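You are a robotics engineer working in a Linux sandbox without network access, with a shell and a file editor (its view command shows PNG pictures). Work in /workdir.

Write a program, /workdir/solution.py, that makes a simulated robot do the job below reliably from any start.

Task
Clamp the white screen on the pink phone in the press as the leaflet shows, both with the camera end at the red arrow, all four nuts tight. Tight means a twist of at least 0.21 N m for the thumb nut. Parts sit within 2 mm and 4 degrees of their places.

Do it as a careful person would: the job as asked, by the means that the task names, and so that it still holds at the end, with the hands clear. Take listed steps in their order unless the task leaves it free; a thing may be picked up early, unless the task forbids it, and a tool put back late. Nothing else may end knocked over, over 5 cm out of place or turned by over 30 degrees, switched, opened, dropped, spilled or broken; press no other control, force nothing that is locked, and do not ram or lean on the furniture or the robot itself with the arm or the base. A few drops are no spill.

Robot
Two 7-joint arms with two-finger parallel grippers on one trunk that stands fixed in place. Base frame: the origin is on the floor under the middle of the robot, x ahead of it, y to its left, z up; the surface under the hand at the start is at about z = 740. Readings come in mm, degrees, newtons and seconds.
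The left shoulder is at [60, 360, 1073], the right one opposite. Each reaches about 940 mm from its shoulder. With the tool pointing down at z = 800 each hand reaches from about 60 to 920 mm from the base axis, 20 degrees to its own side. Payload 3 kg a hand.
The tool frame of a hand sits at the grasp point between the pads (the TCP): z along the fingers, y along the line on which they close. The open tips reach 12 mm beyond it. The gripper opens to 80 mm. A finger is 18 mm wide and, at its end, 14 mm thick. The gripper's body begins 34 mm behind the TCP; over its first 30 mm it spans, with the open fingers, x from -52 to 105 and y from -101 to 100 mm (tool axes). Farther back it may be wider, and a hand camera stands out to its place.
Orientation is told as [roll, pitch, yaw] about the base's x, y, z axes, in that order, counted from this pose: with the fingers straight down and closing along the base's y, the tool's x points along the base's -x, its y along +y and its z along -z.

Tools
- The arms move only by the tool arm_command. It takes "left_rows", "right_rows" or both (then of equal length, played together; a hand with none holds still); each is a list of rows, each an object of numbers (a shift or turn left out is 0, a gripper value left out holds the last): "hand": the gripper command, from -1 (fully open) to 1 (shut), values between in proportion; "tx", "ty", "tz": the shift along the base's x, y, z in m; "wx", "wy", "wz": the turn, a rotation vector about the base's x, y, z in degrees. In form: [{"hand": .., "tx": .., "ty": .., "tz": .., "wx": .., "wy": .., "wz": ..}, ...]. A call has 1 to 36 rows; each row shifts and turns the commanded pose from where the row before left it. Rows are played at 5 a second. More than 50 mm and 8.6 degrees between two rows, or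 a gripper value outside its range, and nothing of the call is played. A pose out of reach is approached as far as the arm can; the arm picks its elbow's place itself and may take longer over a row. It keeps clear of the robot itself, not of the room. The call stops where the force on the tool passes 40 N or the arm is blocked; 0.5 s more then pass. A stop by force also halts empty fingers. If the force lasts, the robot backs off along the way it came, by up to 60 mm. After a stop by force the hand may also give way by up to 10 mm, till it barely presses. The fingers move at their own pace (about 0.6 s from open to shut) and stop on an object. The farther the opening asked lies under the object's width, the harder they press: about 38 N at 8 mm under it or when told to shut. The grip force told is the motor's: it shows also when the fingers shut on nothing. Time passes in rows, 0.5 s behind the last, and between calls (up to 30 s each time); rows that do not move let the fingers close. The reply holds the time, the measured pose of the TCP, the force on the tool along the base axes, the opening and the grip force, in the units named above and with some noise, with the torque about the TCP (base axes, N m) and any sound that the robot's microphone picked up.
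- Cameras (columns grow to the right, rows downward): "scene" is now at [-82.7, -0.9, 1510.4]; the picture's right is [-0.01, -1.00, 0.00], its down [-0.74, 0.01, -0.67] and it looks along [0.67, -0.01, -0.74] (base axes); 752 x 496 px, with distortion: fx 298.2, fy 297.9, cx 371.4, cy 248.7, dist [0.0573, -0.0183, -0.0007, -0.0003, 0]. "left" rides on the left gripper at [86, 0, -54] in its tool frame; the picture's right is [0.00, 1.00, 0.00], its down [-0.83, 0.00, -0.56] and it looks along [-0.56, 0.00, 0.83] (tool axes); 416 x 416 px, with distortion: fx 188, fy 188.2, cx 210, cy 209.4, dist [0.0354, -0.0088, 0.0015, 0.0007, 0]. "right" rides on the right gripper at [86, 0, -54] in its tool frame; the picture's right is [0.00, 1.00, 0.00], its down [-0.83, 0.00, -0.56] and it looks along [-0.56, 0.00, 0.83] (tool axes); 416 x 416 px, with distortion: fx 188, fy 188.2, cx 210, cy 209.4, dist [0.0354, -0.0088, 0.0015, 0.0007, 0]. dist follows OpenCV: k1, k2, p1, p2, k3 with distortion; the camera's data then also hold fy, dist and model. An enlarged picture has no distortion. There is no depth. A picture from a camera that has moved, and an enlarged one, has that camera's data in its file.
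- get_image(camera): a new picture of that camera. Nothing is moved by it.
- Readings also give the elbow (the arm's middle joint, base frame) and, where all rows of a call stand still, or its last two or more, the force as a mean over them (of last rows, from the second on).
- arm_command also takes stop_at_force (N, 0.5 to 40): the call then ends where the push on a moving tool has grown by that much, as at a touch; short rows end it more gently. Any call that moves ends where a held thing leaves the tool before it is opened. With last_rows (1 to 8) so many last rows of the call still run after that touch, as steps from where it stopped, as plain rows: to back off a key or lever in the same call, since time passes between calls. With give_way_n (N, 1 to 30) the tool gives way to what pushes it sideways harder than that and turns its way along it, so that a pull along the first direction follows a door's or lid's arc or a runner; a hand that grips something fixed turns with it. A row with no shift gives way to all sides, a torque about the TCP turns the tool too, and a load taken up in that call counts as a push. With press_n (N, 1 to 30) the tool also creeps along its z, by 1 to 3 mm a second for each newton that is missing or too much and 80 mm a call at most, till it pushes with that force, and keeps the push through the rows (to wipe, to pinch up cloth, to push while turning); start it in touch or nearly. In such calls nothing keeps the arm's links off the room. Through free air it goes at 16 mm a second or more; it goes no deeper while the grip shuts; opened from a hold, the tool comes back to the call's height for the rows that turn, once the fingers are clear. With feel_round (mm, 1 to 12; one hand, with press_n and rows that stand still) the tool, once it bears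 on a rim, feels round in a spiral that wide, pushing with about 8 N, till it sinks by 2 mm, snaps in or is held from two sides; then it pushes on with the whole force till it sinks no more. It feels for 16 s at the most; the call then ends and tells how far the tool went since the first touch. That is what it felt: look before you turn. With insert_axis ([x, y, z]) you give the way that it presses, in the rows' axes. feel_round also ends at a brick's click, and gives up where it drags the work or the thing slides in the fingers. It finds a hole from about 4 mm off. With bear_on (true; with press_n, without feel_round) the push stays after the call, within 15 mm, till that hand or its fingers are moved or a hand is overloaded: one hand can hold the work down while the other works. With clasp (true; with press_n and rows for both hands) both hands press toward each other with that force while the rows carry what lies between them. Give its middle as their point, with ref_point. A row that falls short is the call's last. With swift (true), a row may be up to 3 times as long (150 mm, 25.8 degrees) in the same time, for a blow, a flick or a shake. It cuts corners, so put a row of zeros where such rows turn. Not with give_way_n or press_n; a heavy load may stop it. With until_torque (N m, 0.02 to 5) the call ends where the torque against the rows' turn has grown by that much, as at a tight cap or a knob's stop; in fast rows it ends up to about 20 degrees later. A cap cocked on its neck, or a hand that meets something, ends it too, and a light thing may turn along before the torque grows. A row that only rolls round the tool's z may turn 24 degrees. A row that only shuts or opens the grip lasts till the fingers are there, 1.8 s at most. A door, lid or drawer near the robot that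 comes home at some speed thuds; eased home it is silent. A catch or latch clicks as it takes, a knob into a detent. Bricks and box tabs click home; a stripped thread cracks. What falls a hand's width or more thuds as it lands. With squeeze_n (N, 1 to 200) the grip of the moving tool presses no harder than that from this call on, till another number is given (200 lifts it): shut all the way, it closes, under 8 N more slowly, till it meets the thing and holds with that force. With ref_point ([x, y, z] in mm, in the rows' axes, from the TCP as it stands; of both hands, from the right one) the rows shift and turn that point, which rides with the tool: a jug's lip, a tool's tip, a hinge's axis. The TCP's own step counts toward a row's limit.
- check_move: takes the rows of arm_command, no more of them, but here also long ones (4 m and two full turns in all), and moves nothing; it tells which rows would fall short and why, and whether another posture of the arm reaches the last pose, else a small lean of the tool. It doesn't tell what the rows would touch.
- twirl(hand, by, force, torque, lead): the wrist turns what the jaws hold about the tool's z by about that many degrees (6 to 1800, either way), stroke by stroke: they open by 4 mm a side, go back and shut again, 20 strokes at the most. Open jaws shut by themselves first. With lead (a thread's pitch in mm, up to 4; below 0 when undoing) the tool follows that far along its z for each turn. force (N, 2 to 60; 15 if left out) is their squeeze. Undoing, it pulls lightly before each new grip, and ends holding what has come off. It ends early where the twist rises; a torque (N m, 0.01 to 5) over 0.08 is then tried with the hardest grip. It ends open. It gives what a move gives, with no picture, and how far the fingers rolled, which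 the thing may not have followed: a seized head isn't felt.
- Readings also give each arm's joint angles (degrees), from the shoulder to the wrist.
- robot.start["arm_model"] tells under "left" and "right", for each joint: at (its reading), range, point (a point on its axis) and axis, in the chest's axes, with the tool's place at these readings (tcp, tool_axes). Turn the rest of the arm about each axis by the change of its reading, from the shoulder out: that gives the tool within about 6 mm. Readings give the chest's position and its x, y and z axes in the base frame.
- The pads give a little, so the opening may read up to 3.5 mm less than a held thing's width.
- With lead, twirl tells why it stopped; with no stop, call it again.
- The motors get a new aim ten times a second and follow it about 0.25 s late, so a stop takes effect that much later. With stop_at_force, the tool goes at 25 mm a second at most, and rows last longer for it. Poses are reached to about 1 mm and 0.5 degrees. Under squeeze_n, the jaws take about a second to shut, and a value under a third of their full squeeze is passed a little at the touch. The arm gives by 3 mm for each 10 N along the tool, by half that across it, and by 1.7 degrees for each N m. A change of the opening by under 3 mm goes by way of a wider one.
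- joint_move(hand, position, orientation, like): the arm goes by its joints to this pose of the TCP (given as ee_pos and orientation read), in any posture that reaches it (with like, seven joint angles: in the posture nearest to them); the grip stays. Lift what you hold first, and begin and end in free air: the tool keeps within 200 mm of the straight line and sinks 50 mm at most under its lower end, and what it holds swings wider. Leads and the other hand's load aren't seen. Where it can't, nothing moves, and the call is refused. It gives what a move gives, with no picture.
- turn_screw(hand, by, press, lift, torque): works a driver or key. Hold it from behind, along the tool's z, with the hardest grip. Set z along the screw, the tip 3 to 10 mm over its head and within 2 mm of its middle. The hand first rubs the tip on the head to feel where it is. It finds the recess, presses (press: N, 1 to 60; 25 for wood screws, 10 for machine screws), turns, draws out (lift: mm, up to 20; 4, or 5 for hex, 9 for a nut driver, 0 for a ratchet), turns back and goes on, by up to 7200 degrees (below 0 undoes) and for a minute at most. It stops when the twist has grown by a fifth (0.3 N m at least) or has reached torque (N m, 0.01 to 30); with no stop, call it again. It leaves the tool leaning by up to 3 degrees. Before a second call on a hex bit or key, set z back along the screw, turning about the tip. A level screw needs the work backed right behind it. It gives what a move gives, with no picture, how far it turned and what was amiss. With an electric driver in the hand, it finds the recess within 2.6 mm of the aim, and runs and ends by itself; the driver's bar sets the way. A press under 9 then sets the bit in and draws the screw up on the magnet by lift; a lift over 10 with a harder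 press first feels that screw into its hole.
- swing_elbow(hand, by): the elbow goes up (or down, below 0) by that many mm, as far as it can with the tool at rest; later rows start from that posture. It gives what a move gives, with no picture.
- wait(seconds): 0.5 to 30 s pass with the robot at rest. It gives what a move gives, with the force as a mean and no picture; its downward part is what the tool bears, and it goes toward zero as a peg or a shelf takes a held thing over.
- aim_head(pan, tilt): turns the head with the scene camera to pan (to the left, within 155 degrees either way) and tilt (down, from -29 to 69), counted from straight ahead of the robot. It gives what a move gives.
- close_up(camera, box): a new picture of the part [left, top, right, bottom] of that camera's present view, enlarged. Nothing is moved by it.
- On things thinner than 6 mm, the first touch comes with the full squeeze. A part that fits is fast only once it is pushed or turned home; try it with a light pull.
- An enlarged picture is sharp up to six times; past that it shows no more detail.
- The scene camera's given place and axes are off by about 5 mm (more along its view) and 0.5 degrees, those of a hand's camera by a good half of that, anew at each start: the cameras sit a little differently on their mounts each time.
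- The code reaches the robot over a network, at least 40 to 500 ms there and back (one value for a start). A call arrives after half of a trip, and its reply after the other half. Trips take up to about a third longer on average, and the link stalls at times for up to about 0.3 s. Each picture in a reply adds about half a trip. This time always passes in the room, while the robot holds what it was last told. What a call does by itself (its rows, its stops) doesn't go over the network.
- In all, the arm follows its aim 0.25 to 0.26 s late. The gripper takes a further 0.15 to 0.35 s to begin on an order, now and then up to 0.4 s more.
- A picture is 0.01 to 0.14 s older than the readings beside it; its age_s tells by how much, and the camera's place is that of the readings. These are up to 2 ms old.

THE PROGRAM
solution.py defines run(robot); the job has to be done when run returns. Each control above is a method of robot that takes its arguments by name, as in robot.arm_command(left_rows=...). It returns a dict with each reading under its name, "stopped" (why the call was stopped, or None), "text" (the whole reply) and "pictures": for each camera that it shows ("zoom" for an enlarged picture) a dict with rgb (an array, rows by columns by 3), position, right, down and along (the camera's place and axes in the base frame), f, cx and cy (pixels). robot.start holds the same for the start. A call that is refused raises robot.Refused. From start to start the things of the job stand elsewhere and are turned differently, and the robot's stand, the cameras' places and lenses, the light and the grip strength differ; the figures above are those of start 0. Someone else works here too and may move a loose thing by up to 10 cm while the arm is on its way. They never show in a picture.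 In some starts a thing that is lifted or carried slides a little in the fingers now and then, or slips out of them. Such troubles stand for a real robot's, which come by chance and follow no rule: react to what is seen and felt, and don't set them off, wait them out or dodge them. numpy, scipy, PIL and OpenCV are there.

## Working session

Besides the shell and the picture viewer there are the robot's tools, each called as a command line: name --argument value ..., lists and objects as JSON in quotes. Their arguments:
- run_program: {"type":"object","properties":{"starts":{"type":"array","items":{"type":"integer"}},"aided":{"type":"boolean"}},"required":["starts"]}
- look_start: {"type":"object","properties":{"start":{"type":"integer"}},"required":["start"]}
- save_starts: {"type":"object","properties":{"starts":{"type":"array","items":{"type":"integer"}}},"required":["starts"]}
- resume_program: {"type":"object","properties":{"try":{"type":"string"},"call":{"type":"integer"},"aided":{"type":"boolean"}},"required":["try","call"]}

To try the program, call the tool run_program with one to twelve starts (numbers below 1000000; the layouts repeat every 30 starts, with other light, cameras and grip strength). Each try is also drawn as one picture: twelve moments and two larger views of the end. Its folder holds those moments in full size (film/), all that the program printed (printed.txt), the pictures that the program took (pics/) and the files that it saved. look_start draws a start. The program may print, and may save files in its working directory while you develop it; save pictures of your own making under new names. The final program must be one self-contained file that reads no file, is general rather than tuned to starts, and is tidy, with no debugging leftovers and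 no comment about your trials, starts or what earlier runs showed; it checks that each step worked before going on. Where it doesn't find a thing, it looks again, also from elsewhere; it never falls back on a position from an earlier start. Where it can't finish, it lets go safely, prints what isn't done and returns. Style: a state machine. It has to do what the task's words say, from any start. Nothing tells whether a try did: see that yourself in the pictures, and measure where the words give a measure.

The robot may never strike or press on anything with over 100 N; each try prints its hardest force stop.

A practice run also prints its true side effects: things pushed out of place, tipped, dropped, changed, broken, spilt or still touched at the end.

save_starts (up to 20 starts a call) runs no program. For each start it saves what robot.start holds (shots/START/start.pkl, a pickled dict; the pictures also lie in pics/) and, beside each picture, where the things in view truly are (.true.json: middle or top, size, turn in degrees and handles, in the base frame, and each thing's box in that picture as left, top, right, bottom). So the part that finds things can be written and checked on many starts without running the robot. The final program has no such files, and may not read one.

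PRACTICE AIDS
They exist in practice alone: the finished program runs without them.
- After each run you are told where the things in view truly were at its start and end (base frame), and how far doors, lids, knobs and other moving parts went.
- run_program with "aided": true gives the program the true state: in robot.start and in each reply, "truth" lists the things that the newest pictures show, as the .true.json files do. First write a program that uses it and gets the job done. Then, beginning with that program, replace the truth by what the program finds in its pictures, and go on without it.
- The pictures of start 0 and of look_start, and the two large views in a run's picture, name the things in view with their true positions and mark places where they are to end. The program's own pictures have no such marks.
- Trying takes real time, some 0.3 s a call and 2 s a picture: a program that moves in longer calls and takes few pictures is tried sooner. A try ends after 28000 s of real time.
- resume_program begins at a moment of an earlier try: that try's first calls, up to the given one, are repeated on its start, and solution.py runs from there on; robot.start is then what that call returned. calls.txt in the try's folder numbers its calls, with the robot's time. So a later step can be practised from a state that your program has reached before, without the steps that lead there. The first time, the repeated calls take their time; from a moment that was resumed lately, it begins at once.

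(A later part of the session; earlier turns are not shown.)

```bash
cd /workdir/dev; cat p2_vision.py
```

```text
# --------------------------------------------------------------------------- pictures

class View:
    """One picture with the pose of its camera and whatever hides part of it."""

    def __init__(self, picture, pose=None, hidden_by=(), grey=None):
        axes = np.array([picture["right"], picture["down"], picture["along"]], float).T
        self.pose = pose or Pose(picture["position"], Rotation.from_matrix(axes).as_matrix())
        self.hidden_by = list(hidden_by)
        self.rgb = cv2.GaussianBlur(np.asarray(picture["rgb"], np.float32), (0, 0), 0.8)
        self.size = np.array(self.rgb.shape[1::-1])
        self.focal = np.array([picture["f"], picture.get("fy", picture["f"])], float)
        self.centre = np.array([picture["cx"], picture["cy"]], float)
        self.distortion = np.array(picture.get("dist", np.zeros(5)), float)
        self.grey = self.commonest_grey() if grey is None else grey

    def project(self, points, pose=None):
        local = (pose or self.pose).inverse() * points
        flat = local[..., :2] / np.maximum(local[..., 2:], 1.0)
        if self.distortion.any():
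            k1, k2, p1, p2 = self.distortion[:4]
            x, y = flat[..., 0], flat[..., 1]
            r2 = np.minimum(x * x + y * y, 3.0)
            gain = 1 + k1 * r2 + k2 * r2 * r2
            flat = np.stack([x * gain + 2 * p1 * x * y + p2 * (r2 + 2 * x * x),
                             y * gain + 2 * p2 * x * y + p1 * (r2 + 2 * y * y)], axis=-1)
        return self.centre + self.focal * flat

    def on_plane(self, pixel, z):
        matrix = np.array([[self.focal[0], 0, self.centre[0]], [0, self.focal[1], self.centre[1]], [0, 0, 1]])
        flat = cv2.undistortPoints(np.array([[pixel]], float), matrix, self.distortion)[0, 0]
        ray = self.pose.R @ np.append(flat, 1)
        return self.pose.p + ray * (z - self.pose.p[2]) / min(ray[2], -1e-3)

    def pixels_per_mm(self, point):
        return self.focal[0] / max(1.0, (point - self.pose.p) @ self.pose.R[:, 2])

    def inside(self, pixels, margin=2):
        return ((pixels > margin) & (pixels < self.size - 1 - margin)).all(axis=-1)

    def sees(self, points):
        free = self.inside(self.project(points))
        for solid in self.hidden_by:
            free &= solid.first_hit(self.pose.p, points, grown=1.0) > 1
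        return free

    def sample(self, pixels):
        where = [pixels[..., 1], pixels[..., 0]]
        return np.stack([map_coordinates(self.rgb[..., c], where, order=1, mode="nearest")
                         for c in range(3)], axis=-1)

    def colours(self, points):
        """The colours of those of the points that are in sight."""
        return self.sample(self.project(points[self.sees(points)]))

    def commonest_grey(self):
        """The colour of neutral grey in this picture, taken from the table and the press."""
        pixels = self.rgb[::4, ::4].reshape(-1, 3) + 1
        spread = np.ptp(pixels, axis=1) / pixels.max(axis=1)
        plain = pixels[(spread <= max(0.25, np.quantile(spread, 0.1))) & (pixels.min(axis=1) > 50)]
        return np.median(plain if len(plain) else pixels, axis=0)


def yellowness(rgb):
    return 0.4 * rgb[..., 0] + 0.6 * rgb[..., 1] - rgb[..., 2]


def patch(x_range, y_range, z, step=1.0):
    x, y = np.meshgrid(np.arange(x_range[0], x_range[1] + 1e-6, step),
                       np.arange(y_range[0], y_range[1] + 1e-6, step))
    return np.stack([x, y, np.full_like(x, z)], axis=-1).reshape(-1, 3).astype(float)


# --------------------------------------------------------------------------- fitting shapes

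class EdgeProbe:
    """Short lines across the edges of a shape, where a view would show them at a pose."""

    STEP = 0.5

    def __init__(self, view, shape, pose, reach_mm):
        self.view = view
        self.tolerance = 0.7 if shape.yellow else 0.45
        eye = pose.inverse() * view.pose.p
        sight = unit(eye - shape.points)
        facing_a, facing_b = ((sight * face).sum(axis=1) > 0.02 for face in (shape.face_a, shape.face_b))
        outward = unit(np.cross(shape.tangents, sight))
        outward *= np.where((outward * (shape.face_a + shape.face_b)).sum(axis=1) < 0, -1, 1)[:, None]
        usable = (facing_a ^ facing_b) if shape.yellow else (facing_a | facing_b)
        for solid in shape.solids:
            if shape.yellow:
                usable &= np.isinf(solid.first_hit(eye, shape.points + 0.4 * outward))
            else:
                usable &= solid.first_hit(eye, shape.points, grown=0.3) > 0.97
        usable &= view.sees(pose * shape.points)
        self.points = shape.points[usable]
        self.lengthwise = np.abs(shape.tangents[usable, 0]) > 0.7
        self.pixels = view.project(pose * self.points)
        along = unit(view.project(pose * (self.points + 0.2 * shape.tangents[usable])) - self.pixels)
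        across = view.project(pose * (self.points + 0.2 * outward[usable])) - self.pixels
        self.normals = unit(across - along * (across * along).sum(axis=1, keepdims=True))
        self.scale = view.pixels_per_mm(pose * shape.middle)
        self.half = int(max(2.0, max(reach_mm, 1.1 * self.tolerance) * self.scale) / self.STEP) + 1
        offsets = np.arange(-self.half - 2, self.half + 3) * self.STEP
        lines = self.pixels[:, None] + offsets[:, None] * self.normals[:, None]
        colour = np.mean([view.sample(lines + k * along[:, None]) for k in (-1.2, 0, 1.2)], axis=0)
        inner, outer = colour[:, :-4], colour[:, 4:]
        step = yellowness(inner - outer).clip(0) if shape.yellow else np.linalg.norm(inner - outer, axis=2)
        self.strength = step / (0.05 * (inner + outer).mean(axis=2) + 5)

    def shift(self, pose, camera=None):
        """How far, in pixels, each point lies along its line when the shape is at this pose."""
        return ((self.view.project(pose * self.points, camera) - self.pixels) * self.normals).sum(axis=1)

    def find(self):
        """Notes where each line crosses its best edge, and whether there is one."""
        offsets = np.arange(-self.half, self.half + 1)
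        weighted = self.strength * np.exp(-0.7 * (offsets / self.half) ** 2)
        best = np.clip(weighted.argmax(axis=1), 1, 2 * self.half - 1)
        before, peak, after = (self.strength[np.arange(len(best)), best + k] for k in (-1, 0, 1))
        fraction = np.clip(0.5 * (before - after) / np.minimum(before - 2 * peak + after, -1e-6), -1, 1)
        self.found = (best - self.half + fraction) * self.STEP
        self.good = (peak > 0.6) & (peak >= np.maximum(before, after) * 0.97)
        return self

    def errors(self, pose, camera=None):
        return ((self.shift(pose, camera) - self.found) / self.scale)[self.good]

    def agrees(self, pose):
        return self.good & (np.abs(self.shift(pose) - self.found) < max(self.tolerance * self.scale, 1.2))


def twisted(pose, pivot, twist):
    """The pose shifted by twist[:3] and turned by twist[3:] about the pivot."""
    rotation = turn(twist[3:])
    return Pose(pivot + twist[:3] + rotation @ (pose.p - pivot), rotation @ pose.R)


def freedoms(shift=(0, 0, 0), rotation=(0, 0, 0), axes=np.eye(3)):
    """The twists by which a pose may be wrong: so many mm along, and degrees about, three axes."""
    rows = [np.append(axes[:, i] * size, np.zeros(3)) for i, size in enumerate(shift) if size]
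    rows += [np.append(np.zeros(3), axes[:, i] * size) for i, size in enumerate(rotation) if size]
    return np.array(rows)


def search_pose(views, shape, pose, free):
    """The pose within three freedoms at which the shape's edges lie on most edges in the views."""
    pivot = pose * shape.middle
    steps = np.linspace(-1, 1, 21)
    grid = np.array(list(itertools.product(steps, repeat=len(free))), np.float32)
    sizes = np.linalg.norm(free[:, :3], axis=1) + np.radians(np.linalg.norm(free[:, 3:], axis=1)) * shape.radius
    votes = -0.5 * (grid ** 2).sum(axis=1)
    for view in views:
        probe = EdgeProbe(view, shape, pose, sizes.sum())
        if not len(probe.points):
            continue
        slopes = np.array([probe.shift(twisted(pose, pivot, 0.1 * twist)) * 10 for twist in free], np.float32)
        slack = max(1, round(0.05 * sizes.max() * probe.scale / probe.STEP))
        support = maximum_filter1d(np.tanh(0.6 * probe.strength), 2 * slack + 1, axis=1)
        index = np.clip(np.rint(grid @ slopes / probe.STEP).astype(int) + probe.half, 0, 2 * probe.half)
        votes = votes + support[np.arange(len(support)), index].sum(axis=1)
    return twisted(pose, pivot, grid[votes.argmax()] @ free)


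def refine_pose(views, shape, pose, free, reaches=(1.5, 0.8, 0.5)):
    """The nearby pose that fits the edges best, and the share of the edges that agree with it."""
    start, pivot = pose, pose * shape.middle
    amounts = np.zeros(len(free))
    for reach in reaches:
        probes = [EdgeProbe(view, shape, pose, reach).find() for view in views]
        if sum(probe.good.sum() for probe in probes) < 10:
            return pose, 0.0

        def residuals(trial):
            moved = twisted(start, pivot, trial @ free)
            return np.concatenate([probe.errors(moved) for probe in probes] + [0.15 * trial])

        amounts = least_squares(residuals, amounts, loss="soft_l1", f_scale=0.15).x
        pose = twisted(start, pivot, amounts @ free)
    agreeing = np.concatenate([probe.agrees(pose) for probe in probes])
    lengthwise = np.concatenate([probe.lengthwise for probe in probes])
    shares = [(agreeing[group].sum() + agreeing.mean()) / (group.sum() + 1) for group in (lengthwise, ~lengthwise)]
    return pose, math.sqrt(shares[0] * shares[1])


def fit_pose(views, shape, pose, wide, fine=None):
    """Searches within the wide freedoms, then refines with the fine ones added."""
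    pose = search_pose(views, shape, pose, wide)
    pose = search_pose(views, shape, pose, 0.25 * wide)
    return refine_pose(views, shape, pose, wide if fine is None else np.vstack([wide, fine]))


def on_table(shift, yaw):
    return freedoms((shift, shift, 0), (0, 0, yaw))


# --------------------------------------------------------------------------- finding things

HALF_TURN = Pose.level(0, 0, 0, 180)
FLAT_BONUS = 0.15


@dataclass(eq=False)
class Part:
    """A part of the kit at a pose, with the share of its edges that a picture confirmed."""
    name: str
    pose: Pose
    quality: float = 0.0

    @property
    def shape(self):
        return SHAPES[self.name]

    @property
    def middle(self):
        return self.pose * self.shape.middle

    @property
    def heights(self):
        return (self.pose * self.shape.corners)[:, 2]

    @property
    def toppled(self):
        return self.pose.tilt > 45

    def gap_to(self, other):
        return float(np.linalg.norm((self.middle - other.middle)[:2]))


def colour_classes(rgb, grey):
    """For each colour of the kit, which of these pixels have it."""
    balanced = rgb / grey + 0.02
    red, green, blue = np.moveaxis(balanced, -1, 0)
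    most, least = balanced.max(axis=-1), balanced.min(axis=-1)
    return {
        "blue": (blue > 1.9 * red) & (blue > 1.2 * green) & (blue > 0.4),
        "red": (red > 1.7 * np.maximum(green, blue)) & (blue > 0.7 * green) & (red > 0.4),
        "pink": (red > 1.15 * green) & (blue > 1.05 * green) & (blue > 0.55 * red) & (red > 0.45),
        "yellow": (blue < 0.58 * green) & (green > 0.62 * red) & (green < 1.1 * red) & (red > 0.3),
        "green": green > 1.25 * red,
        "dark": most < 0.62,
        "light": (least > 0.68) & (most < 1.3 * least),
    }


def colour_share(view, points, colour):
    """The share of the visible points that have this colour, or None if too few are in sight."""
    colours = view.colours(points)
    return float(colour_classes(colours, view.grey)[colour].mean()) if len(colours) > 0.3 * len(points) else None


def face_match(view, part):
    """How well the worst of the visible fields of a flat part's face has its colour."""
    top = part.shape.high[2]
    shares = [colour_share(view, part.pose * patch((x - half_x, x + half_x), (y - half_y, y + half_y), top), colour)
              for colour, half_x, half_y, x, y in FACES[part.name]]
    return min((share for share in shares if share is not None), default=0.0)


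def find_figures(view, plane, reach, figures, yaws=range(-90, 90, 3)):
    """The likeliest poses of each figure (rectangles, fields) in a plane, near that plane's origin."""
    cell = 2.0
    count = int(reach / cell)
    axis = np.arange(-count, count + 1) * cell
    grid = np.stack(np.meshgrid(axis, axis, [0], indexing="ij"), axis=-1)[:, :, 0]
    candidates = [[] for _ in figures]

    def mean_over(image, half_x, half_y, x, y):
        means = cv2.blur(image, (int(2 * half_y / cell) | 1, int(2 * half_x / cell) | 1))
        return np.roll(means, (-round(x / cell), -round(y / cell)), (0, 1))

    pixels = view.project(plane * grid).astype(np.float32)
    top = cv2.remap(view.rgb, pixels[..., 0], pixels[..., 1], cv2.INTER_LINEAR, borderMode=cv2.BORDER_REPLICATE)
    classes = colour_classes(top, view.grey)
    colours = {field[0] for _, fields in figures for field in fields}
    for yaw in yaws:
        def upright(image):
            matrix = cv2.getRotationMatrix2D((count, count), -yaw, 1)
            return cv2.warpAffine(image.astype(np.float32), matrix, top.shape[:2], borderMode=cv2.BORDER_REPLICATE)
        image, masks = upright(top), {colour: upright(classes[colour]) for colour in colours}
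        level = cv2.transform(image, np.full((1, 3), 0.1)) + 12
        steps = [np.sqrt(cv2.transform(cv2.Sobel(image, -1, k, 1 - k, ksize=1) ** 2, np.ones((1, 3)))) / level
                 for k in (0, 1)]
        ends, flanks = (cv2.dilate(np.tanh(1.5 * np.maximum(0, steps[k] - steps[1 - k])),
                                   np.ones((3, 1) if k == 0 else (1, 3))) for k in (0, 1))
        for found, (rectangles, fields) in zip(candidates, figures):
            cues = [mean_over(masks[colour], *field) for colour, *field in fields]
            for (half_x, half_y, x, y), sign in itertools.product(rectangles, (1, -1)):
                cues.append(mean_over(ends, 0, 0.85 * half_y, x + sign * half_x, y))
                cues.append(mean_over(flanks, 0.85 * half_x, 0, x, y + sign * half_y))
            score = np.exp(np.mean(np.log(np.maximum(cues, 0.002)), axis=0))
            peaks = np.argwhere((score == cv2.dilate(score, np.ones((9, 9)))) & (score > 0.3))
            found += [(score[i, j], plane * Pose.level(0, 0, 0, yaw) * Pose((axis[i], axis[j], 0)))
                      for i, j in peaks]
    results = []
    for found in candidates:
        kept = []
        for score, pose in sorted(found, key=lambda candidate: -candidate[0])[:400]:
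            if len(kept) < 6 and all(pose.gap_to(other) > 16 for _, other in kept):
                kept.append((score, pose))
        results.append(kept)
    return results


def camera_end_sign(view, part):
    """+1 if the camera end of the phone or screen is at the pose's +x end, -1 if not, 0 if unclear."""
    z = part.shape.high[2]
    scores = []
    for end in (part.pose, part.pose * HALF_TURN):
        if part.name == "phone":
            scores.append(colour_share(view, end * patch((34, 56), (-24, 24), z), "green"))
        else:
            bezel = view.colours(end * patch((53, 58), (-10, 10), z, 0.5)).mean(axis=1)
            scores.append(1 - np.quantile(bezel, 0.3) / np.quantile(bezel, 0.85) if len(bezel) > 200 else None)
    if None in scores or abs(scores[0] - scores[1]) < 0.06:
        return 0
    return 1 if scores[0] > scores[1] else -1


def find_slabs(view, centre, reach, names, wanted):
    """The flat parts whose undersides lie at about the centre's height, where wanted(place) holds."""
    figures = [([(62, SHAPES[name].high[1], 0, 0)], FACES[name]) for name in names]
    parts = []
    for name, found in zip(names, find_figures(view, Pose(centre + 6 * Z), reach, figures)):
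        for score, pose in found:
            if wanted(pose.p) and score > 0.6 * found[0][0]:
                ends = [pose, pose * HALF_TURN] if name in ("phone", "screen") else [pose]
                fits = [Part(name, *fit_pose([view], SHAPES[name], end.at_height(centre[2]), on_table(7, 3)))
                        for end in ends]
                part = max(fits, key=lambda fit: fit.quality + (len(fits) > 1 and camera_end_sign(view, fit)))
                if part.quality > 0.35 and face_match(view, part) > 0.4:
                    parts.append(Part(name, part.pose, (2 * score + part.quality) / 3))
    kept = []
    for part in sorted(parts, key=lambda part: -part.quality):
        if all(part.gap_to(other) > 18 for other in kept):
            kept.append(part)
    return kept


def find_press(view, centre, reach, empty_sockets):
    """The pose of the press, known by its sockets or the stops in them and by its red arrow, or None."""
    if empty_sockets:
        height = 0.0
        figure = ([(95, 65, 0, 0)] + [(10.25, 10.25, x, y) for x, y in empty_sockets],
                  [("yellow", 7, 7, x, y) for x, y in SOCKETS if (x, y) not in empty_sockets])
    else:
        height = STOP_TOP
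        figure = ([], [("yellow", 7, 7, x * 1.03, y * 1.06) for x, y in SOCKETS])
    shape = press_shape(empty_sockets)
    yaws = range(0, 360 if 0 < len(empty_sockets) < len(SOCKETS) else 180, 3)
    fits = []
    for _, pose in find_figures(view, Pose(centre + height * Z), reach, [figure], yaws)[0]:
        for turned in (pose, pose * HALF_TURN):
            turned, quality = fit_pose([view], shape, turned.at_height(centre[2]), on_table(8, 4))
            if quality > 0.4 and (colour_share(view, turned * patch((83, 87), (-3, 3), 0), "red") or 0) > 0.4:
                fits.append((quality, turned))
    return max(fits, key=lambda fit: fit[0], default=(0, None))[1]


def find_leaflet(view, press):
    """The pose of the leaflet behind the press, known by its ruled grid of drawings, or None."""
    rules = np.vstack([on_leaflet(np.linspace(-195, 195, 14), up) for up in LEAFLET_ROWS]
                      + [on_leaflet(across, np.linspace(105, 260, 8)) for across in LEAFLET_COLUMNS])
    drawings = np.vstack([on_leaflet(np.array([-152, -50, 50, 152]) + aside, up)
                          for up in (135, 222) for aside in (-15, 0, 15)]
                         + [on_leaflet(np.array([45, 10, -95, -130, -155]), 48)])
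    grey = view.rgb.mean(axis=2)
    paper = cv2.morphologyEx(grey, cv2.MORPH_CLOSE, np.ones((5, 5)))
    line = np.minimum((paper - grey) / (paper + 5), 0.06) / 0.06

    def contrast(read):
        lanes = np.quantile(read(paper, rules), 0.2, axis=1)
        return (lanes - read(grey, drawings).mean(axis=1)) / (lanes + 30)

    def best(around, reach, step, yaws, score):
        places = patch((-reach[0], reach[0]), (-reach[1], reach[1]), 0, step) + around
        scored = []
        for yaw in yaws:
            def read(image, points):
                pixels = view.project(points @ turn(Z * yaw).T + places[:, None]).astype(np.float32)
                return cv2.remap(image, pixels[..., 0], pixels[..., 1], cv2.INTER_LINEAR,
                                 borderMode=cv2.BORDER_REPLICATE)
            scores = score(read)
            scored.append((scores.max(), yaw, *places[scores.argmax()]))
        value, yaw, x, y, z = max(scored)
        return value, Pose.level(x, y, z, yaw)

    def ruled(read):
        return read(line, rules).mean(axis=1) + contrast(read)

    _, pose = best(press.p + (210, 0, -PRESS_THICKNESS), (150, 240), 10, np.arange(-27, 28, 3), contrast)
    _, pose = best(pose.p, (30, 16), 2, pose.yaw + np.arange(-8, 8.1, 1), ruled)
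    value, pose = best(pose.p, (3, 3), 0.5, pose.yaw + np.arange(-1, 1.1, 0.25), ruled)
    return pose if value > 0.8 else None


# The faces that a small part can rest on, as turns from upright.
RESTING_TURNS = {
    "corner stop": [(0, 0, 0), (90, 0, 0), (-90, 0, 0), (0, 90, 0), (0, -90, 0), (180, 0, 0), (74.5, -74.5, 0)],
    "thumb nut": [(0, 0, 0), (90, 0, 0), (180, 0, 0)],
}


def resting_pose(name, rotation, x, y, z, yaw):
    """The pose of a part that rests on a surface, with its middle over (x, y)."""
    shape = SHAPES[name]
    matrix = turn(Z * yaw) @ turn(rotation)
    drop = 0 if not any(rotation) else (shape.corners @ matrix.T)[:, 2].min()
    return Pose(np.array([x, y, z - drop]) - (matrix @ shape.middle) * (1, 1, 0), matrix)


def silhouette(view, shape, pose, origin, size):
    mask = np.zeros(size[::-1], np.uint8)
    for solid in shape.solids:
        hull = cv2.convexHull(np.rint((view.project(pose * solid.corners) - origin) * 16).astype(np.int32))
        cv2.fillConvexPoly(mask, hull, 1, shift=4)
    return mask


def match_small_part(view, mask, pixel, z, fallen):
    """The stop or nut whose silhouette explains the yellow round this pixel best."""
    place = view.on_plane(pixel, z + 12)
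    scale = view.pixels_per_mm(place)
    half, slack = int(30 * scale) + 4, int(16 * scale)
    padded = cv2.copyMakeBorder(mask, *[half + slack] * 4, cv2.BORDER_CONSTANT).astype(np.float32)
    column, row = np.rint(pixel).astype(int)
    window = padded[row:row + 2 * (half + slack) + 1, column:column + 2 * (half + slack) + 1]
    rim = np.ones((2 * max(1, round(2 * scale)) + 1,) * 2, np.uint8)
    matches = []
    for name, rotations in RESTING_TURNS.items():
        for rotation in rotations if fallen else rotations[:1]:
            span = 360 if name == "corner stop" or rotation[0] == 90 else 30
            for yaw in range(0, span, 15):
                pose = resting_pose(name, rotation, place[0], place[1], z, yaw)
                body = silhouette(view, SHAPES[name], pose, (column - half, row - half), (2 * half + 1,) * 2)
                ring = cv2.dilate(body, rim) - body
                template = (body / max(1, body.sum()) - 0.4 * ring / max(1, ring.sum())).astype(np.float32)
                _, score, _, offset = cv2.minMaxLoc(cv2.matchTemplate(window, template, cv2.TM_CCORR))
                shift = view.on_plane(np.add(pixel, offset) - slack, z + 12) - place
                matches.append((score, len(matches), name, pose.moved(shift)))
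    parts = []
    for score, _, name, pose in sorted(matches, reverse=True)[:8]:
        if score > 0.65:
            pose, quality = refine_pose([view], SHAPES[name], pose, on_table(4, 15), (2.5, 1.5, 0.8, 0.5))
            parts.append(Part(name, pose, quality))
    return max(parts, key=lambda part: part.quality - 0.12 * part.toppled, default=None)


def find_small_parts(view, z, wanted, known=(), fallen=False):
    """The stops and nuts in a view, other than the known ones, where wanted(place) holds."""
    def cover(part):
        margin = 2 * round(1 + 2 * view.pixels_per_mm(part.middle)) + 1
        return cv2.dilate(silhouette(view, part.shape, part.pose, (0, 0), tuple(view.size)), np.ones((margin, margin)))

    mask = colour_classes(view.rgb, view.grey)["yellow"].astype(np.uint8)
    unexplained = mask.copy()
    for part in known:
        unexplained[cover(part) > 0] = 0
    parts = []
    for _ in range(40):
        filled = cv2.morphologyEx(unexplained, cv2.MORPH_CLOSE, np.ones((3, 3), np.uint8))
        count, labels, stats, centres = cv2.connectedComponentsWithStats(filled)
        blobs = []
        for i in range(1, count):
            place = view.on_plane(centres[i], z + 12)
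            area = stats[i, cv2.CC_STAT_AREA] / view.pixels_per_mm(place) ** 2
            if 220 < area < 7000 and wanted(place):
                blobs.append((area, i))
        if not blobs:
            break
        area, i = min(blobs)
        blob = (labels == i).astype(np.uint8)
        pixel = centres[i] if area < 1100 else cv2.minMaxLoc(cv2.distanceTransform(blob, cv2.DIST_L2, 3))[3]
        part = match_small_part(view, mask, np.array(pixel, float), z, fallen)
        if part and part.quality > 0.45 and all(part.gap_to(other) > 15 for other in [*parts, *known]):
            parts.append(part)
            blob = cover(part)
        unexplained[blob > 0] = 0
    return parts


def is_in_place(view, part):
    """Whether the scene camera still shows a part at its pose."""
    pose, quality = refine_pose([view], part.shape, part.pose, on_table(3, 2), (3, 1.5, 0.8, 0.5))
    return (quality > 0.45 and pose.gap_to(part.pose) < 5
            and (part.name in SMALL_PARTS or face_match(view, Part(part.name, pose)) > 0.4))


def laid_flat(part, heights):
    """The nearest pose in which a part would rest on a surface at one of these heights."""
    downs = [part.pose.R @ turn(rotation).T @ -Z for rotation in RESTING_TURNS.get(part.name, [(0, 0, 0)])]
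    down = min(downs, key=lambda direction: direction[2])
    slant = unit(np.cross(down, -Z)) * angle_between(down, -Z)
    level = Part(part.name, twisted(part.pose, part.middle, np.append(np.zeros(3), slant)))
    underside = level.heights.min() if level.toppled else level.pose.p[2]
    return level.pose.moved(-Z * min(underside - np.array(heights), key=abs))


def measure_part(views, part, heights, doubt):
    """A part that lies within so many mm of its supposed pose, measured from close by.

    It is taken to lie flat on one of the surfaces, unless the views clearly show it otherwise.
    """
    wide = on_table(doubt, doubt * min(3.0, 50 / part.shape.radius))
    free = Part(part.name, *fit_pose(views, part.shape, part.pose, wide, freedoms((0, 0, 2), (4, 4, 0))))
    flat = [Part(part.name, *fit_pose(views, part.shape, laid_flat(start, heights), wide)) for start in (part, free)]
    return max([*flat, free], key=lambda fit: fit.quality - FLAT_BONUS * (fit is free))


def locate_part(views, name, place, heights, guesses, known, wanted):
    """A part of this name, other than the known ones, from two close views of a place; or None.

    It is sought on surfaces at the given heights, and at the guessed poses.
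    """
    shape = SHAPES[name]
    guesses = list(guesses)
    for view, z in itertools.product(views, heights):
        if name in SMALL_PARTS:
            small = [part for part in known if part.name in SMALL_PARTS]
            guesses += [part.pose for part in find_small_parts(view, z, wanted, small, True) if part.name == name]
        else:
            figure = ([(62, shape.high[1], 0, 0)], FACES[name])
            found = find_figures(view, Pose((place[0], place[1], z + shape.high[2])), 190, [figure])[0]
            guesses += [pose.at_height(z) for _, pose in found[:2]]
    if name in ("phone", "screen"):
        guesses += [pose * HALF_TURN for pose in guesses]
    elif name == "thumb nut":
        guesses += [pose * Pose((0, 0, 14), turn(X * 180)) for pose in guesses]
    scored = []
    for pose in guesses:
        free = Part(name, *refine_pose(views, shape, pose, freedoms((8, 8, 8), (8, 8, 8)), (8, 5, 3, 1.5, 0.8, 0.5)))
        flat = [Part(name, *refine_pose(views, shape, laid_flat(start, heights), on_table(4, 8), (4, 2, 0.8, 0.5)))
                for start in (Part(name, pose), free)]
        scored += [(part.quality - FLAT_BONUS * (part is free) - 0.12 * part.toppled, part) for part in (*flat, free)
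                   if part.quality > 0.6 and part.heights.min() > min(heights) - 2.5
                   and all(part.gap_to(other) > 15 for other in known if other.name == name)
                   and (name in SMALL_PARTS or max(face_match(view, part) for view in views) > 0.5)]
    return max(scored, key=lambda pair: pair[0], default=(0, None))[1]


def measure_in_hand(view, shape, tool, held):
    """A held part's pose in the tool's frame: it may have slid along the pads or swung between them."""
    fine = freedoms((0, 0.5, 0), (0.5, 0, 0.7), tool.R)
    best = fit_pose([view], shape, tool * held, freedoms((4, 0, 2.5), (0, 5, 0), tool.R), fine)
    for swing in (0, 25, -25, 50, -50):
        if swing == 0 or best[1] < 0.5:
            guess = tool * twisted(held, 8 * Z, np.append(5 * Z, swing * Y))
            fit = fit_pose([view], shape, guess, freedoms((6, 0, 6), (0, 15, 0), tool.R), fine)
            best = fit if fit[1] > best[1] + 0.03 else best
    return tool.inverse() * best[0], best[1]
```

```bash
cd /workdir/dev; cat p3_arm.py
```

```text
# --------------------------------------------------------------------------- the arms

class Setback(Exception):
    """A step did not work out, and the work has to be looked at afresh."""


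def tool_pose(x, y, z, yaw, lean=(0, 0, 0)):
    """The tool pointing down, turned by yaw and then leant by a rotation vector."""
    return Pose((x, y, z), turn(lean) @ turn(Z * yaw) @ TOOL_DOWN)


def yaw_and_lean(tool):
    (xx, yx, zx), (xy, yy, zy), (_, _, zz) = tool.R.tolist()
    level = max(math.hypot(zx, zy), 1e-9)
    lean = np.array([zy, -zx, 0.0]) * (math.degrees(math.atan2(level, -zz)) / level)
    return math.degrees(math.atan2(-xy - yx, yy - xx)), lean


class Link:
    """The robot, with its newest readings."""

    def __init__(self, robot):
        self.robot = robot
        self.readings = dict(robot.start)

    def call(self, control, **arguments):
        try:
            reply = getattr(self.robot, control)(**arguments)
        except self.robot.Refused as refusal:
            raise Setback(f"{control} was refused: {refusal}") from refusal
        self.readings.update(reply)
        return reply

    def close_up(self, camera, lens, points):
        """An enlarged picture of that part of a camera's view which holds these points."""
        pixels = lens.project(points)
        low, high = pixels.min(axis=0), pixels.max(axis=0)
        half = lens.size / 2 * np.clip(((high - low) / lens.size).max(), 0.17, 0.995)
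        middle = np.clip((low + high) / 2, half, lens.size - half)
        box = [int(value) for value in (*(middle - half), *(middle + half))]
        return self.call("close_up", camera=camera, box=box)["pictures"]["zoom"]


class SceneCamera:
    """The camera in the head."""

    AIMS = (None, (0, 48), (-12, 56), (12, 42))

    def __init__(self, link):
        self.link = link
        self.lens = View(link.robot.start["pictures"]["scene"])
        self.correction = Pose()

    def views_of(self, points):
        """Views of these points: with the head as it is, then turned other ways."""
        for aim in self.AIMS:
            if aim:
                self.link.call("aim_head", pan=aim[0], tilt=aim[1])
                self.lens = View(self.link.call("get_image", camera="scene")["pictures"]["scene"])
            view = View(self.link.close_up("scene", self.lens, points))
            view.pose = view.pose * self.correction
            yield view

    def correct(self, seen, true):
        """Takes out the camera's error, given where it saw a thing and where that truly is."""
        camera = self.lens.pose
        self.correction = camera.inverse() * true * seen.inverse() * camera * self.correction


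class Arm:
    """One arm with its gripper and its camera."""

    STILL = {"tx": 0.0}
    TURN_STEP = 8.0
    ROLL_STEP = 23.5
    REACH = 795.0
    WRIST_RANGE = (-192.0, 102.0)
    EASY_JOINTS = [9.0, 3.0, 5.0, 125.0, 0.0, 51.0, 15.0]

    def __init__(self, link, name):
        self.link, self.name = link, name
        self.side = 1 if name == "left" else -1
        self.shoulder = np.array([60.0, 360.0 * self.side])
        self.lens = View(link.robot.start["pictures"][name])
        self.mount = MOUNT
        self.grey = None
        self.parked = False
        self.failed_poses = []

    def reading(self, what):
        return self.link.readings[f"{self.name}_{what}"]

    @property
    def pose(self):
        rotation = Rotation.from_euler("xyz", self.reading("orientation"), degrees=True)
        return Pose(self.reading("ee_pos"), rotation.as_matrix() @ TOOL_DOWN)

    @property
    def opening(self):
        return self.reading("width")

    def bearing(self, tool):
        offset = tool.p[:2] - self.shoulder
        return math.degrees(math.atan2(offset[1], offset[0]))

    def wrist_angle(self, tool):
        """About what the last joint reads with the tool at this pose."""
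        return wrap(self.side * (yaw_and_lean(tool)[0] - self.bearing(tool)) + 45) - 45

    def stretch(self, tool):
        return float(np.linalg.norm((tool * (0, 0, -200))[:2] - self.shoulder))

    def reaches(self, tool):
        low, high = self.WRIST_RANGE
        return low < self.wrist_angle(tool) < high and 250 < self.stretch(tool) < self.REACH

    def within_reach(self, tool):
        """The pose, drawn towards the shoulder if it is too far out."""
        shortfall = max(0.0, self.stretch(tool) - self.REACH + 15)
        return tool.moved(shortfall * unit(np.append(self.shoulder - tool.p[:2], 0)))

    def rows_between(self, start, goal, step):
        """A straight line that begins and ends gently, turning the way round that the wrist can follow."""
        yaws = [self.bearing(tool) + self.side * self.wrist_angle(tool) for tool in (start, goal)]
        leans = [yaw_and_lean(tool)[1] for tool in (start, goal)]
        angle = abs(yaws[1] - yaws[0]) + np.linalg.norm(leans[1] - leans[0])
        count = max(1, math.ceil(np.linalg.norm(goal.p - start.p) / step), math.ceil(angle / self.TURN_STEP))
        paces = np.ones(count) if count < 3 else np.array([1, 2, *[3] * (count - 2), 2, 1])
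        way = [tool_pose(*(start.p + s * (goal.p - start.p)), yaws[0] + s * (yaws[1] - yaws[0]),
                         leans[0] + s * (leans[1] - leans[0])) for s in [0, *np.cumsum(paces) / paces.sum()]]
        return [dict(zip(("tx", "ty", "tz", "wx", "wy", "wz"),
                         map(float, (*(b.p - a.p) / 1000, *a.rotation_to(b)))))
                for a, b in zip(way, way[1:])]

    def play(self, rows, **options):
        """Plays the rows; tells why they were stopped, or None."""
        self.parked = False
        expected = self.pose.p
        for first in range(0, len(rows), 36):
            if np.linalg.norm(self.pose.p - expected) > 10:
                return "a row fell short"
            batch = rows[first:first + 36]
            stopped = self.link.call("arm_command", **{f"{self.name}_rows": batch}, **options)["stopped"]
            if stopped:
                return stopped
            expected = expected + [1000 * sum(row.get(axis, 0) for row in batch) for axis in ("tx", "ty", "tz")]
        return None

    def move(self, *goals, step=40.0, **options):
        poses = [self.pose, *goals]
        rows = [row for a, b in zip(poses, poses[1:]) for row in self.rows_between(a, b, step)]
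        return self.play(rows + [self.STILL], **options)

    def travel(self, goal, height, step=40.0):
        """Goes to the goal by way of a safe height."""
        for _ in range(2):
            way = [pose.at_height(height) for pose in (self.pose, goal) if pose.p[2] < height - 3]
            stopped = self.move(*way, goal, step=step)
            if stopped:
                break
            if np.linalg.norm(self.pose.p - goal.p) < 8 and np.linalg.norm(self.pose.rotation_to(goal)) < 4:
                return
        if not stopped:
            self.failed_poses.append(goal)
        raise Setback(f"the {self.name} hand did not get where it was sent ({stopped or 'out of reach'})")

    def lower(self, goal, guarded=20.0):
        """Goes down to the goal, feeling for a touch on the last stretch; tells why it stopped short."""
        if self.pose.p[2] > goal.p[2] + guarded + 5:
            stopped = self.move(goal.moved(Z * guarded), step=20.0)
            if stopped:
                return stopped
        return self.move(goal, step=5.0, stop_at_force=7)

    def rise(self, height, step=15.0):
        """Goes straight up."""
        if self.pose.p[2] < height - 1:
            stopped = self.move(self.pose.at_height(height), step=step)
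            if stopped:
                raise Setback(f"the {self.name} hand was stopped on its way up ({stopped})")

    def set_opening(self, opening):
        self.play([{"hand": float(np.clip(1 - opening / 40, -1, 1))}] + [self.STILL] * 2)

    def shut(self, squeeze=200):
        return self.play([{"hand": 1.0}] + [self.STILL] * 2, squeeze_n=squeeze)

    def held_width(self):
        """The width of what the fingers are shut on, or 0."""
        if self.reading("grasp_force") < 5:
            self.play([self.STILL] * 4)
        return self.opening + 1 if self.reading("grasp_force") >= 5 and self.opening > 2 else 0.0

    def grips(self, width):
        return abs(self.held_width() - width) < 4

    def feel_into(self, force, reach):
        """Presses down, feeling round for the way in."""
        self.play([self.STILL] * 10, press_n=force, feel_round=reach, insert_axis=[0, 0, -1])

    def screw(self, angle, step, sinking=0.0, **options):
        """Turns the upright tool clockwise, as seen from above, by so many degrees a row."""
        count = max(1, math.ceil(abs(angle) / step))
        return self.play([{"wz": -angle / count, "tz": -sinking / count / 1000}] * count + [self.STILL], **options)

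    def wind_up(self, angle):
        """Turns the upright tool back, if the wrist has no room to screw on by this angle."""
        low, high = self.WRIST_RANGE
        wrist = self.wrist_angle(self.pose)
        room = wrist - low if self.side > 0 else high - wrist
        if room < angle + 5:
            self.screw(room - angle - 6, self.ROLL_STEP)

    def park(self, height):
        """Goes aside, out of the other arm's way and out of the scene camera's sight of the work."""
        if not self.parked:
            rest = tool_pose(450, 460 * self.side, 1020, 0)
            self.travel(rest, height)
            self.link.call("joint_move", hand=self.name, position=rest.p.tolist(), orientation=[0, 0, 0],
                           like=self.EASY_JOINTS)
            self.parked = True

    def look(self, points, hidden_by=()):
        """A view of these points from the hand's camera."""
        self.lens.pose = self.pose * self.mount
        picture = self.link.close_up(self.name, self.lens, points)
        own = [solid.at(self.pose) for solid in fingers(round(self.opening)) + PALM]
        return View(picture, self.pose * self.mount, own + list(hidden_by), self.grey)


def box_round(pose, shape, margin):
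    """The corners of a box that holds a shape with a margin round it."""
    spare = np.array([margin, margin, 1.0])
    return pose * np.array(list(itertools.product(*zip(shape.low - spare, shape.high + spare))))


def square_round(pose, half_x, half_y, margin=0.0):
    return pose * np.array([(x, y, 0) for x, y in rectangle(half_x + margin, half_y + margin)])


# Yaw, pitch, height and forward offset of the tool over the press.
CALIBRATION_SIGHTS = ((0, 0, 115, 44), (0, 22, 105, 86), (-60, -14, 125, 13), (-140, 0, 115, 44))


def calibrate_camera(arm, press):
    """Finds how the hand's camera sits on its mount, from several sights of the empty press.

    Returns the pose of the press, which is measured along with it.
    """
    views, tools, seen = [], [], []
    for yaw, pitch, height, offset in CALIBRATION_SIGHTS:
        facing = Pose.level(*press.p, yaw * arm.side)
        tool = arm.within_reach(facing * tool_pose(offset, 0, height, 0, Y * pitch))
        arm.travel(tool, press.p[2] + 115)
        views.append(arm.look(square_round(press, 80, 45, margin=8 if views else 22)))
        tools.append(arm.pose)
        fits = [fit_pose(views[-1:], press_shape(SOCKETS), press.moved(Z * rise), on_table(20, 4),
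                         freedoms((0, 0, 4), (1, 1, 0))) for rise in (0, 6, -6, 12, -12)]
        seen.append(max(fits, key=lambda fit: fit[1])[0])
        press = Pose.level(*seen[0].p, seen[0].yaw)
    shape = press_shape(SOCKETS, outline=False)
    probes = [EdgeProbe(view, shape, pose, 0.8).find() for view, pose in zip(views, seen)]

    def unpack(values):
        return MOUNT * Pose(values[:3], turn(values[3:6])), press.moved(values[6:9], Z * values[9])

    def residuals(values):
        mount, pose = unpack(values)
        errors = [probe.errors(pose, tool * mount) for probe, tool in zip(probes, tools)]
        return np.concatenate(errors + [values[:6] * (0.05, 0.05, 0.05, 0.3, 0.3, 0.3)])

    values = np.zeros(10)
    for scale in (1.0, 0.2, 0.15):
        values = least_squares(residuals, values, loss="soft_l1", f_scale=scale).x
        mount, pose = unpack(values)
        for view, tool in zip(views, tools):
            view.pose = tool * mount
        probes = [EdgeProbe(view, shape, pose, 0.8).find() for view in views]
    errors = np.abs(residuals(values))
    print('calib', arm.name, values.round(2), pose.p.round(2), round(pose.yaw, 2), len(errors), np.median(errors).round(3))
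    if len(errors) < 300 or np.median(errors) > 0.3:
        raise Setback(f"the {arm.name} camera could not be calibrated on the press")
    arm.mount, arm.grey = mount, np.median([view.grey for view in views], axis=0)
    return pose
```

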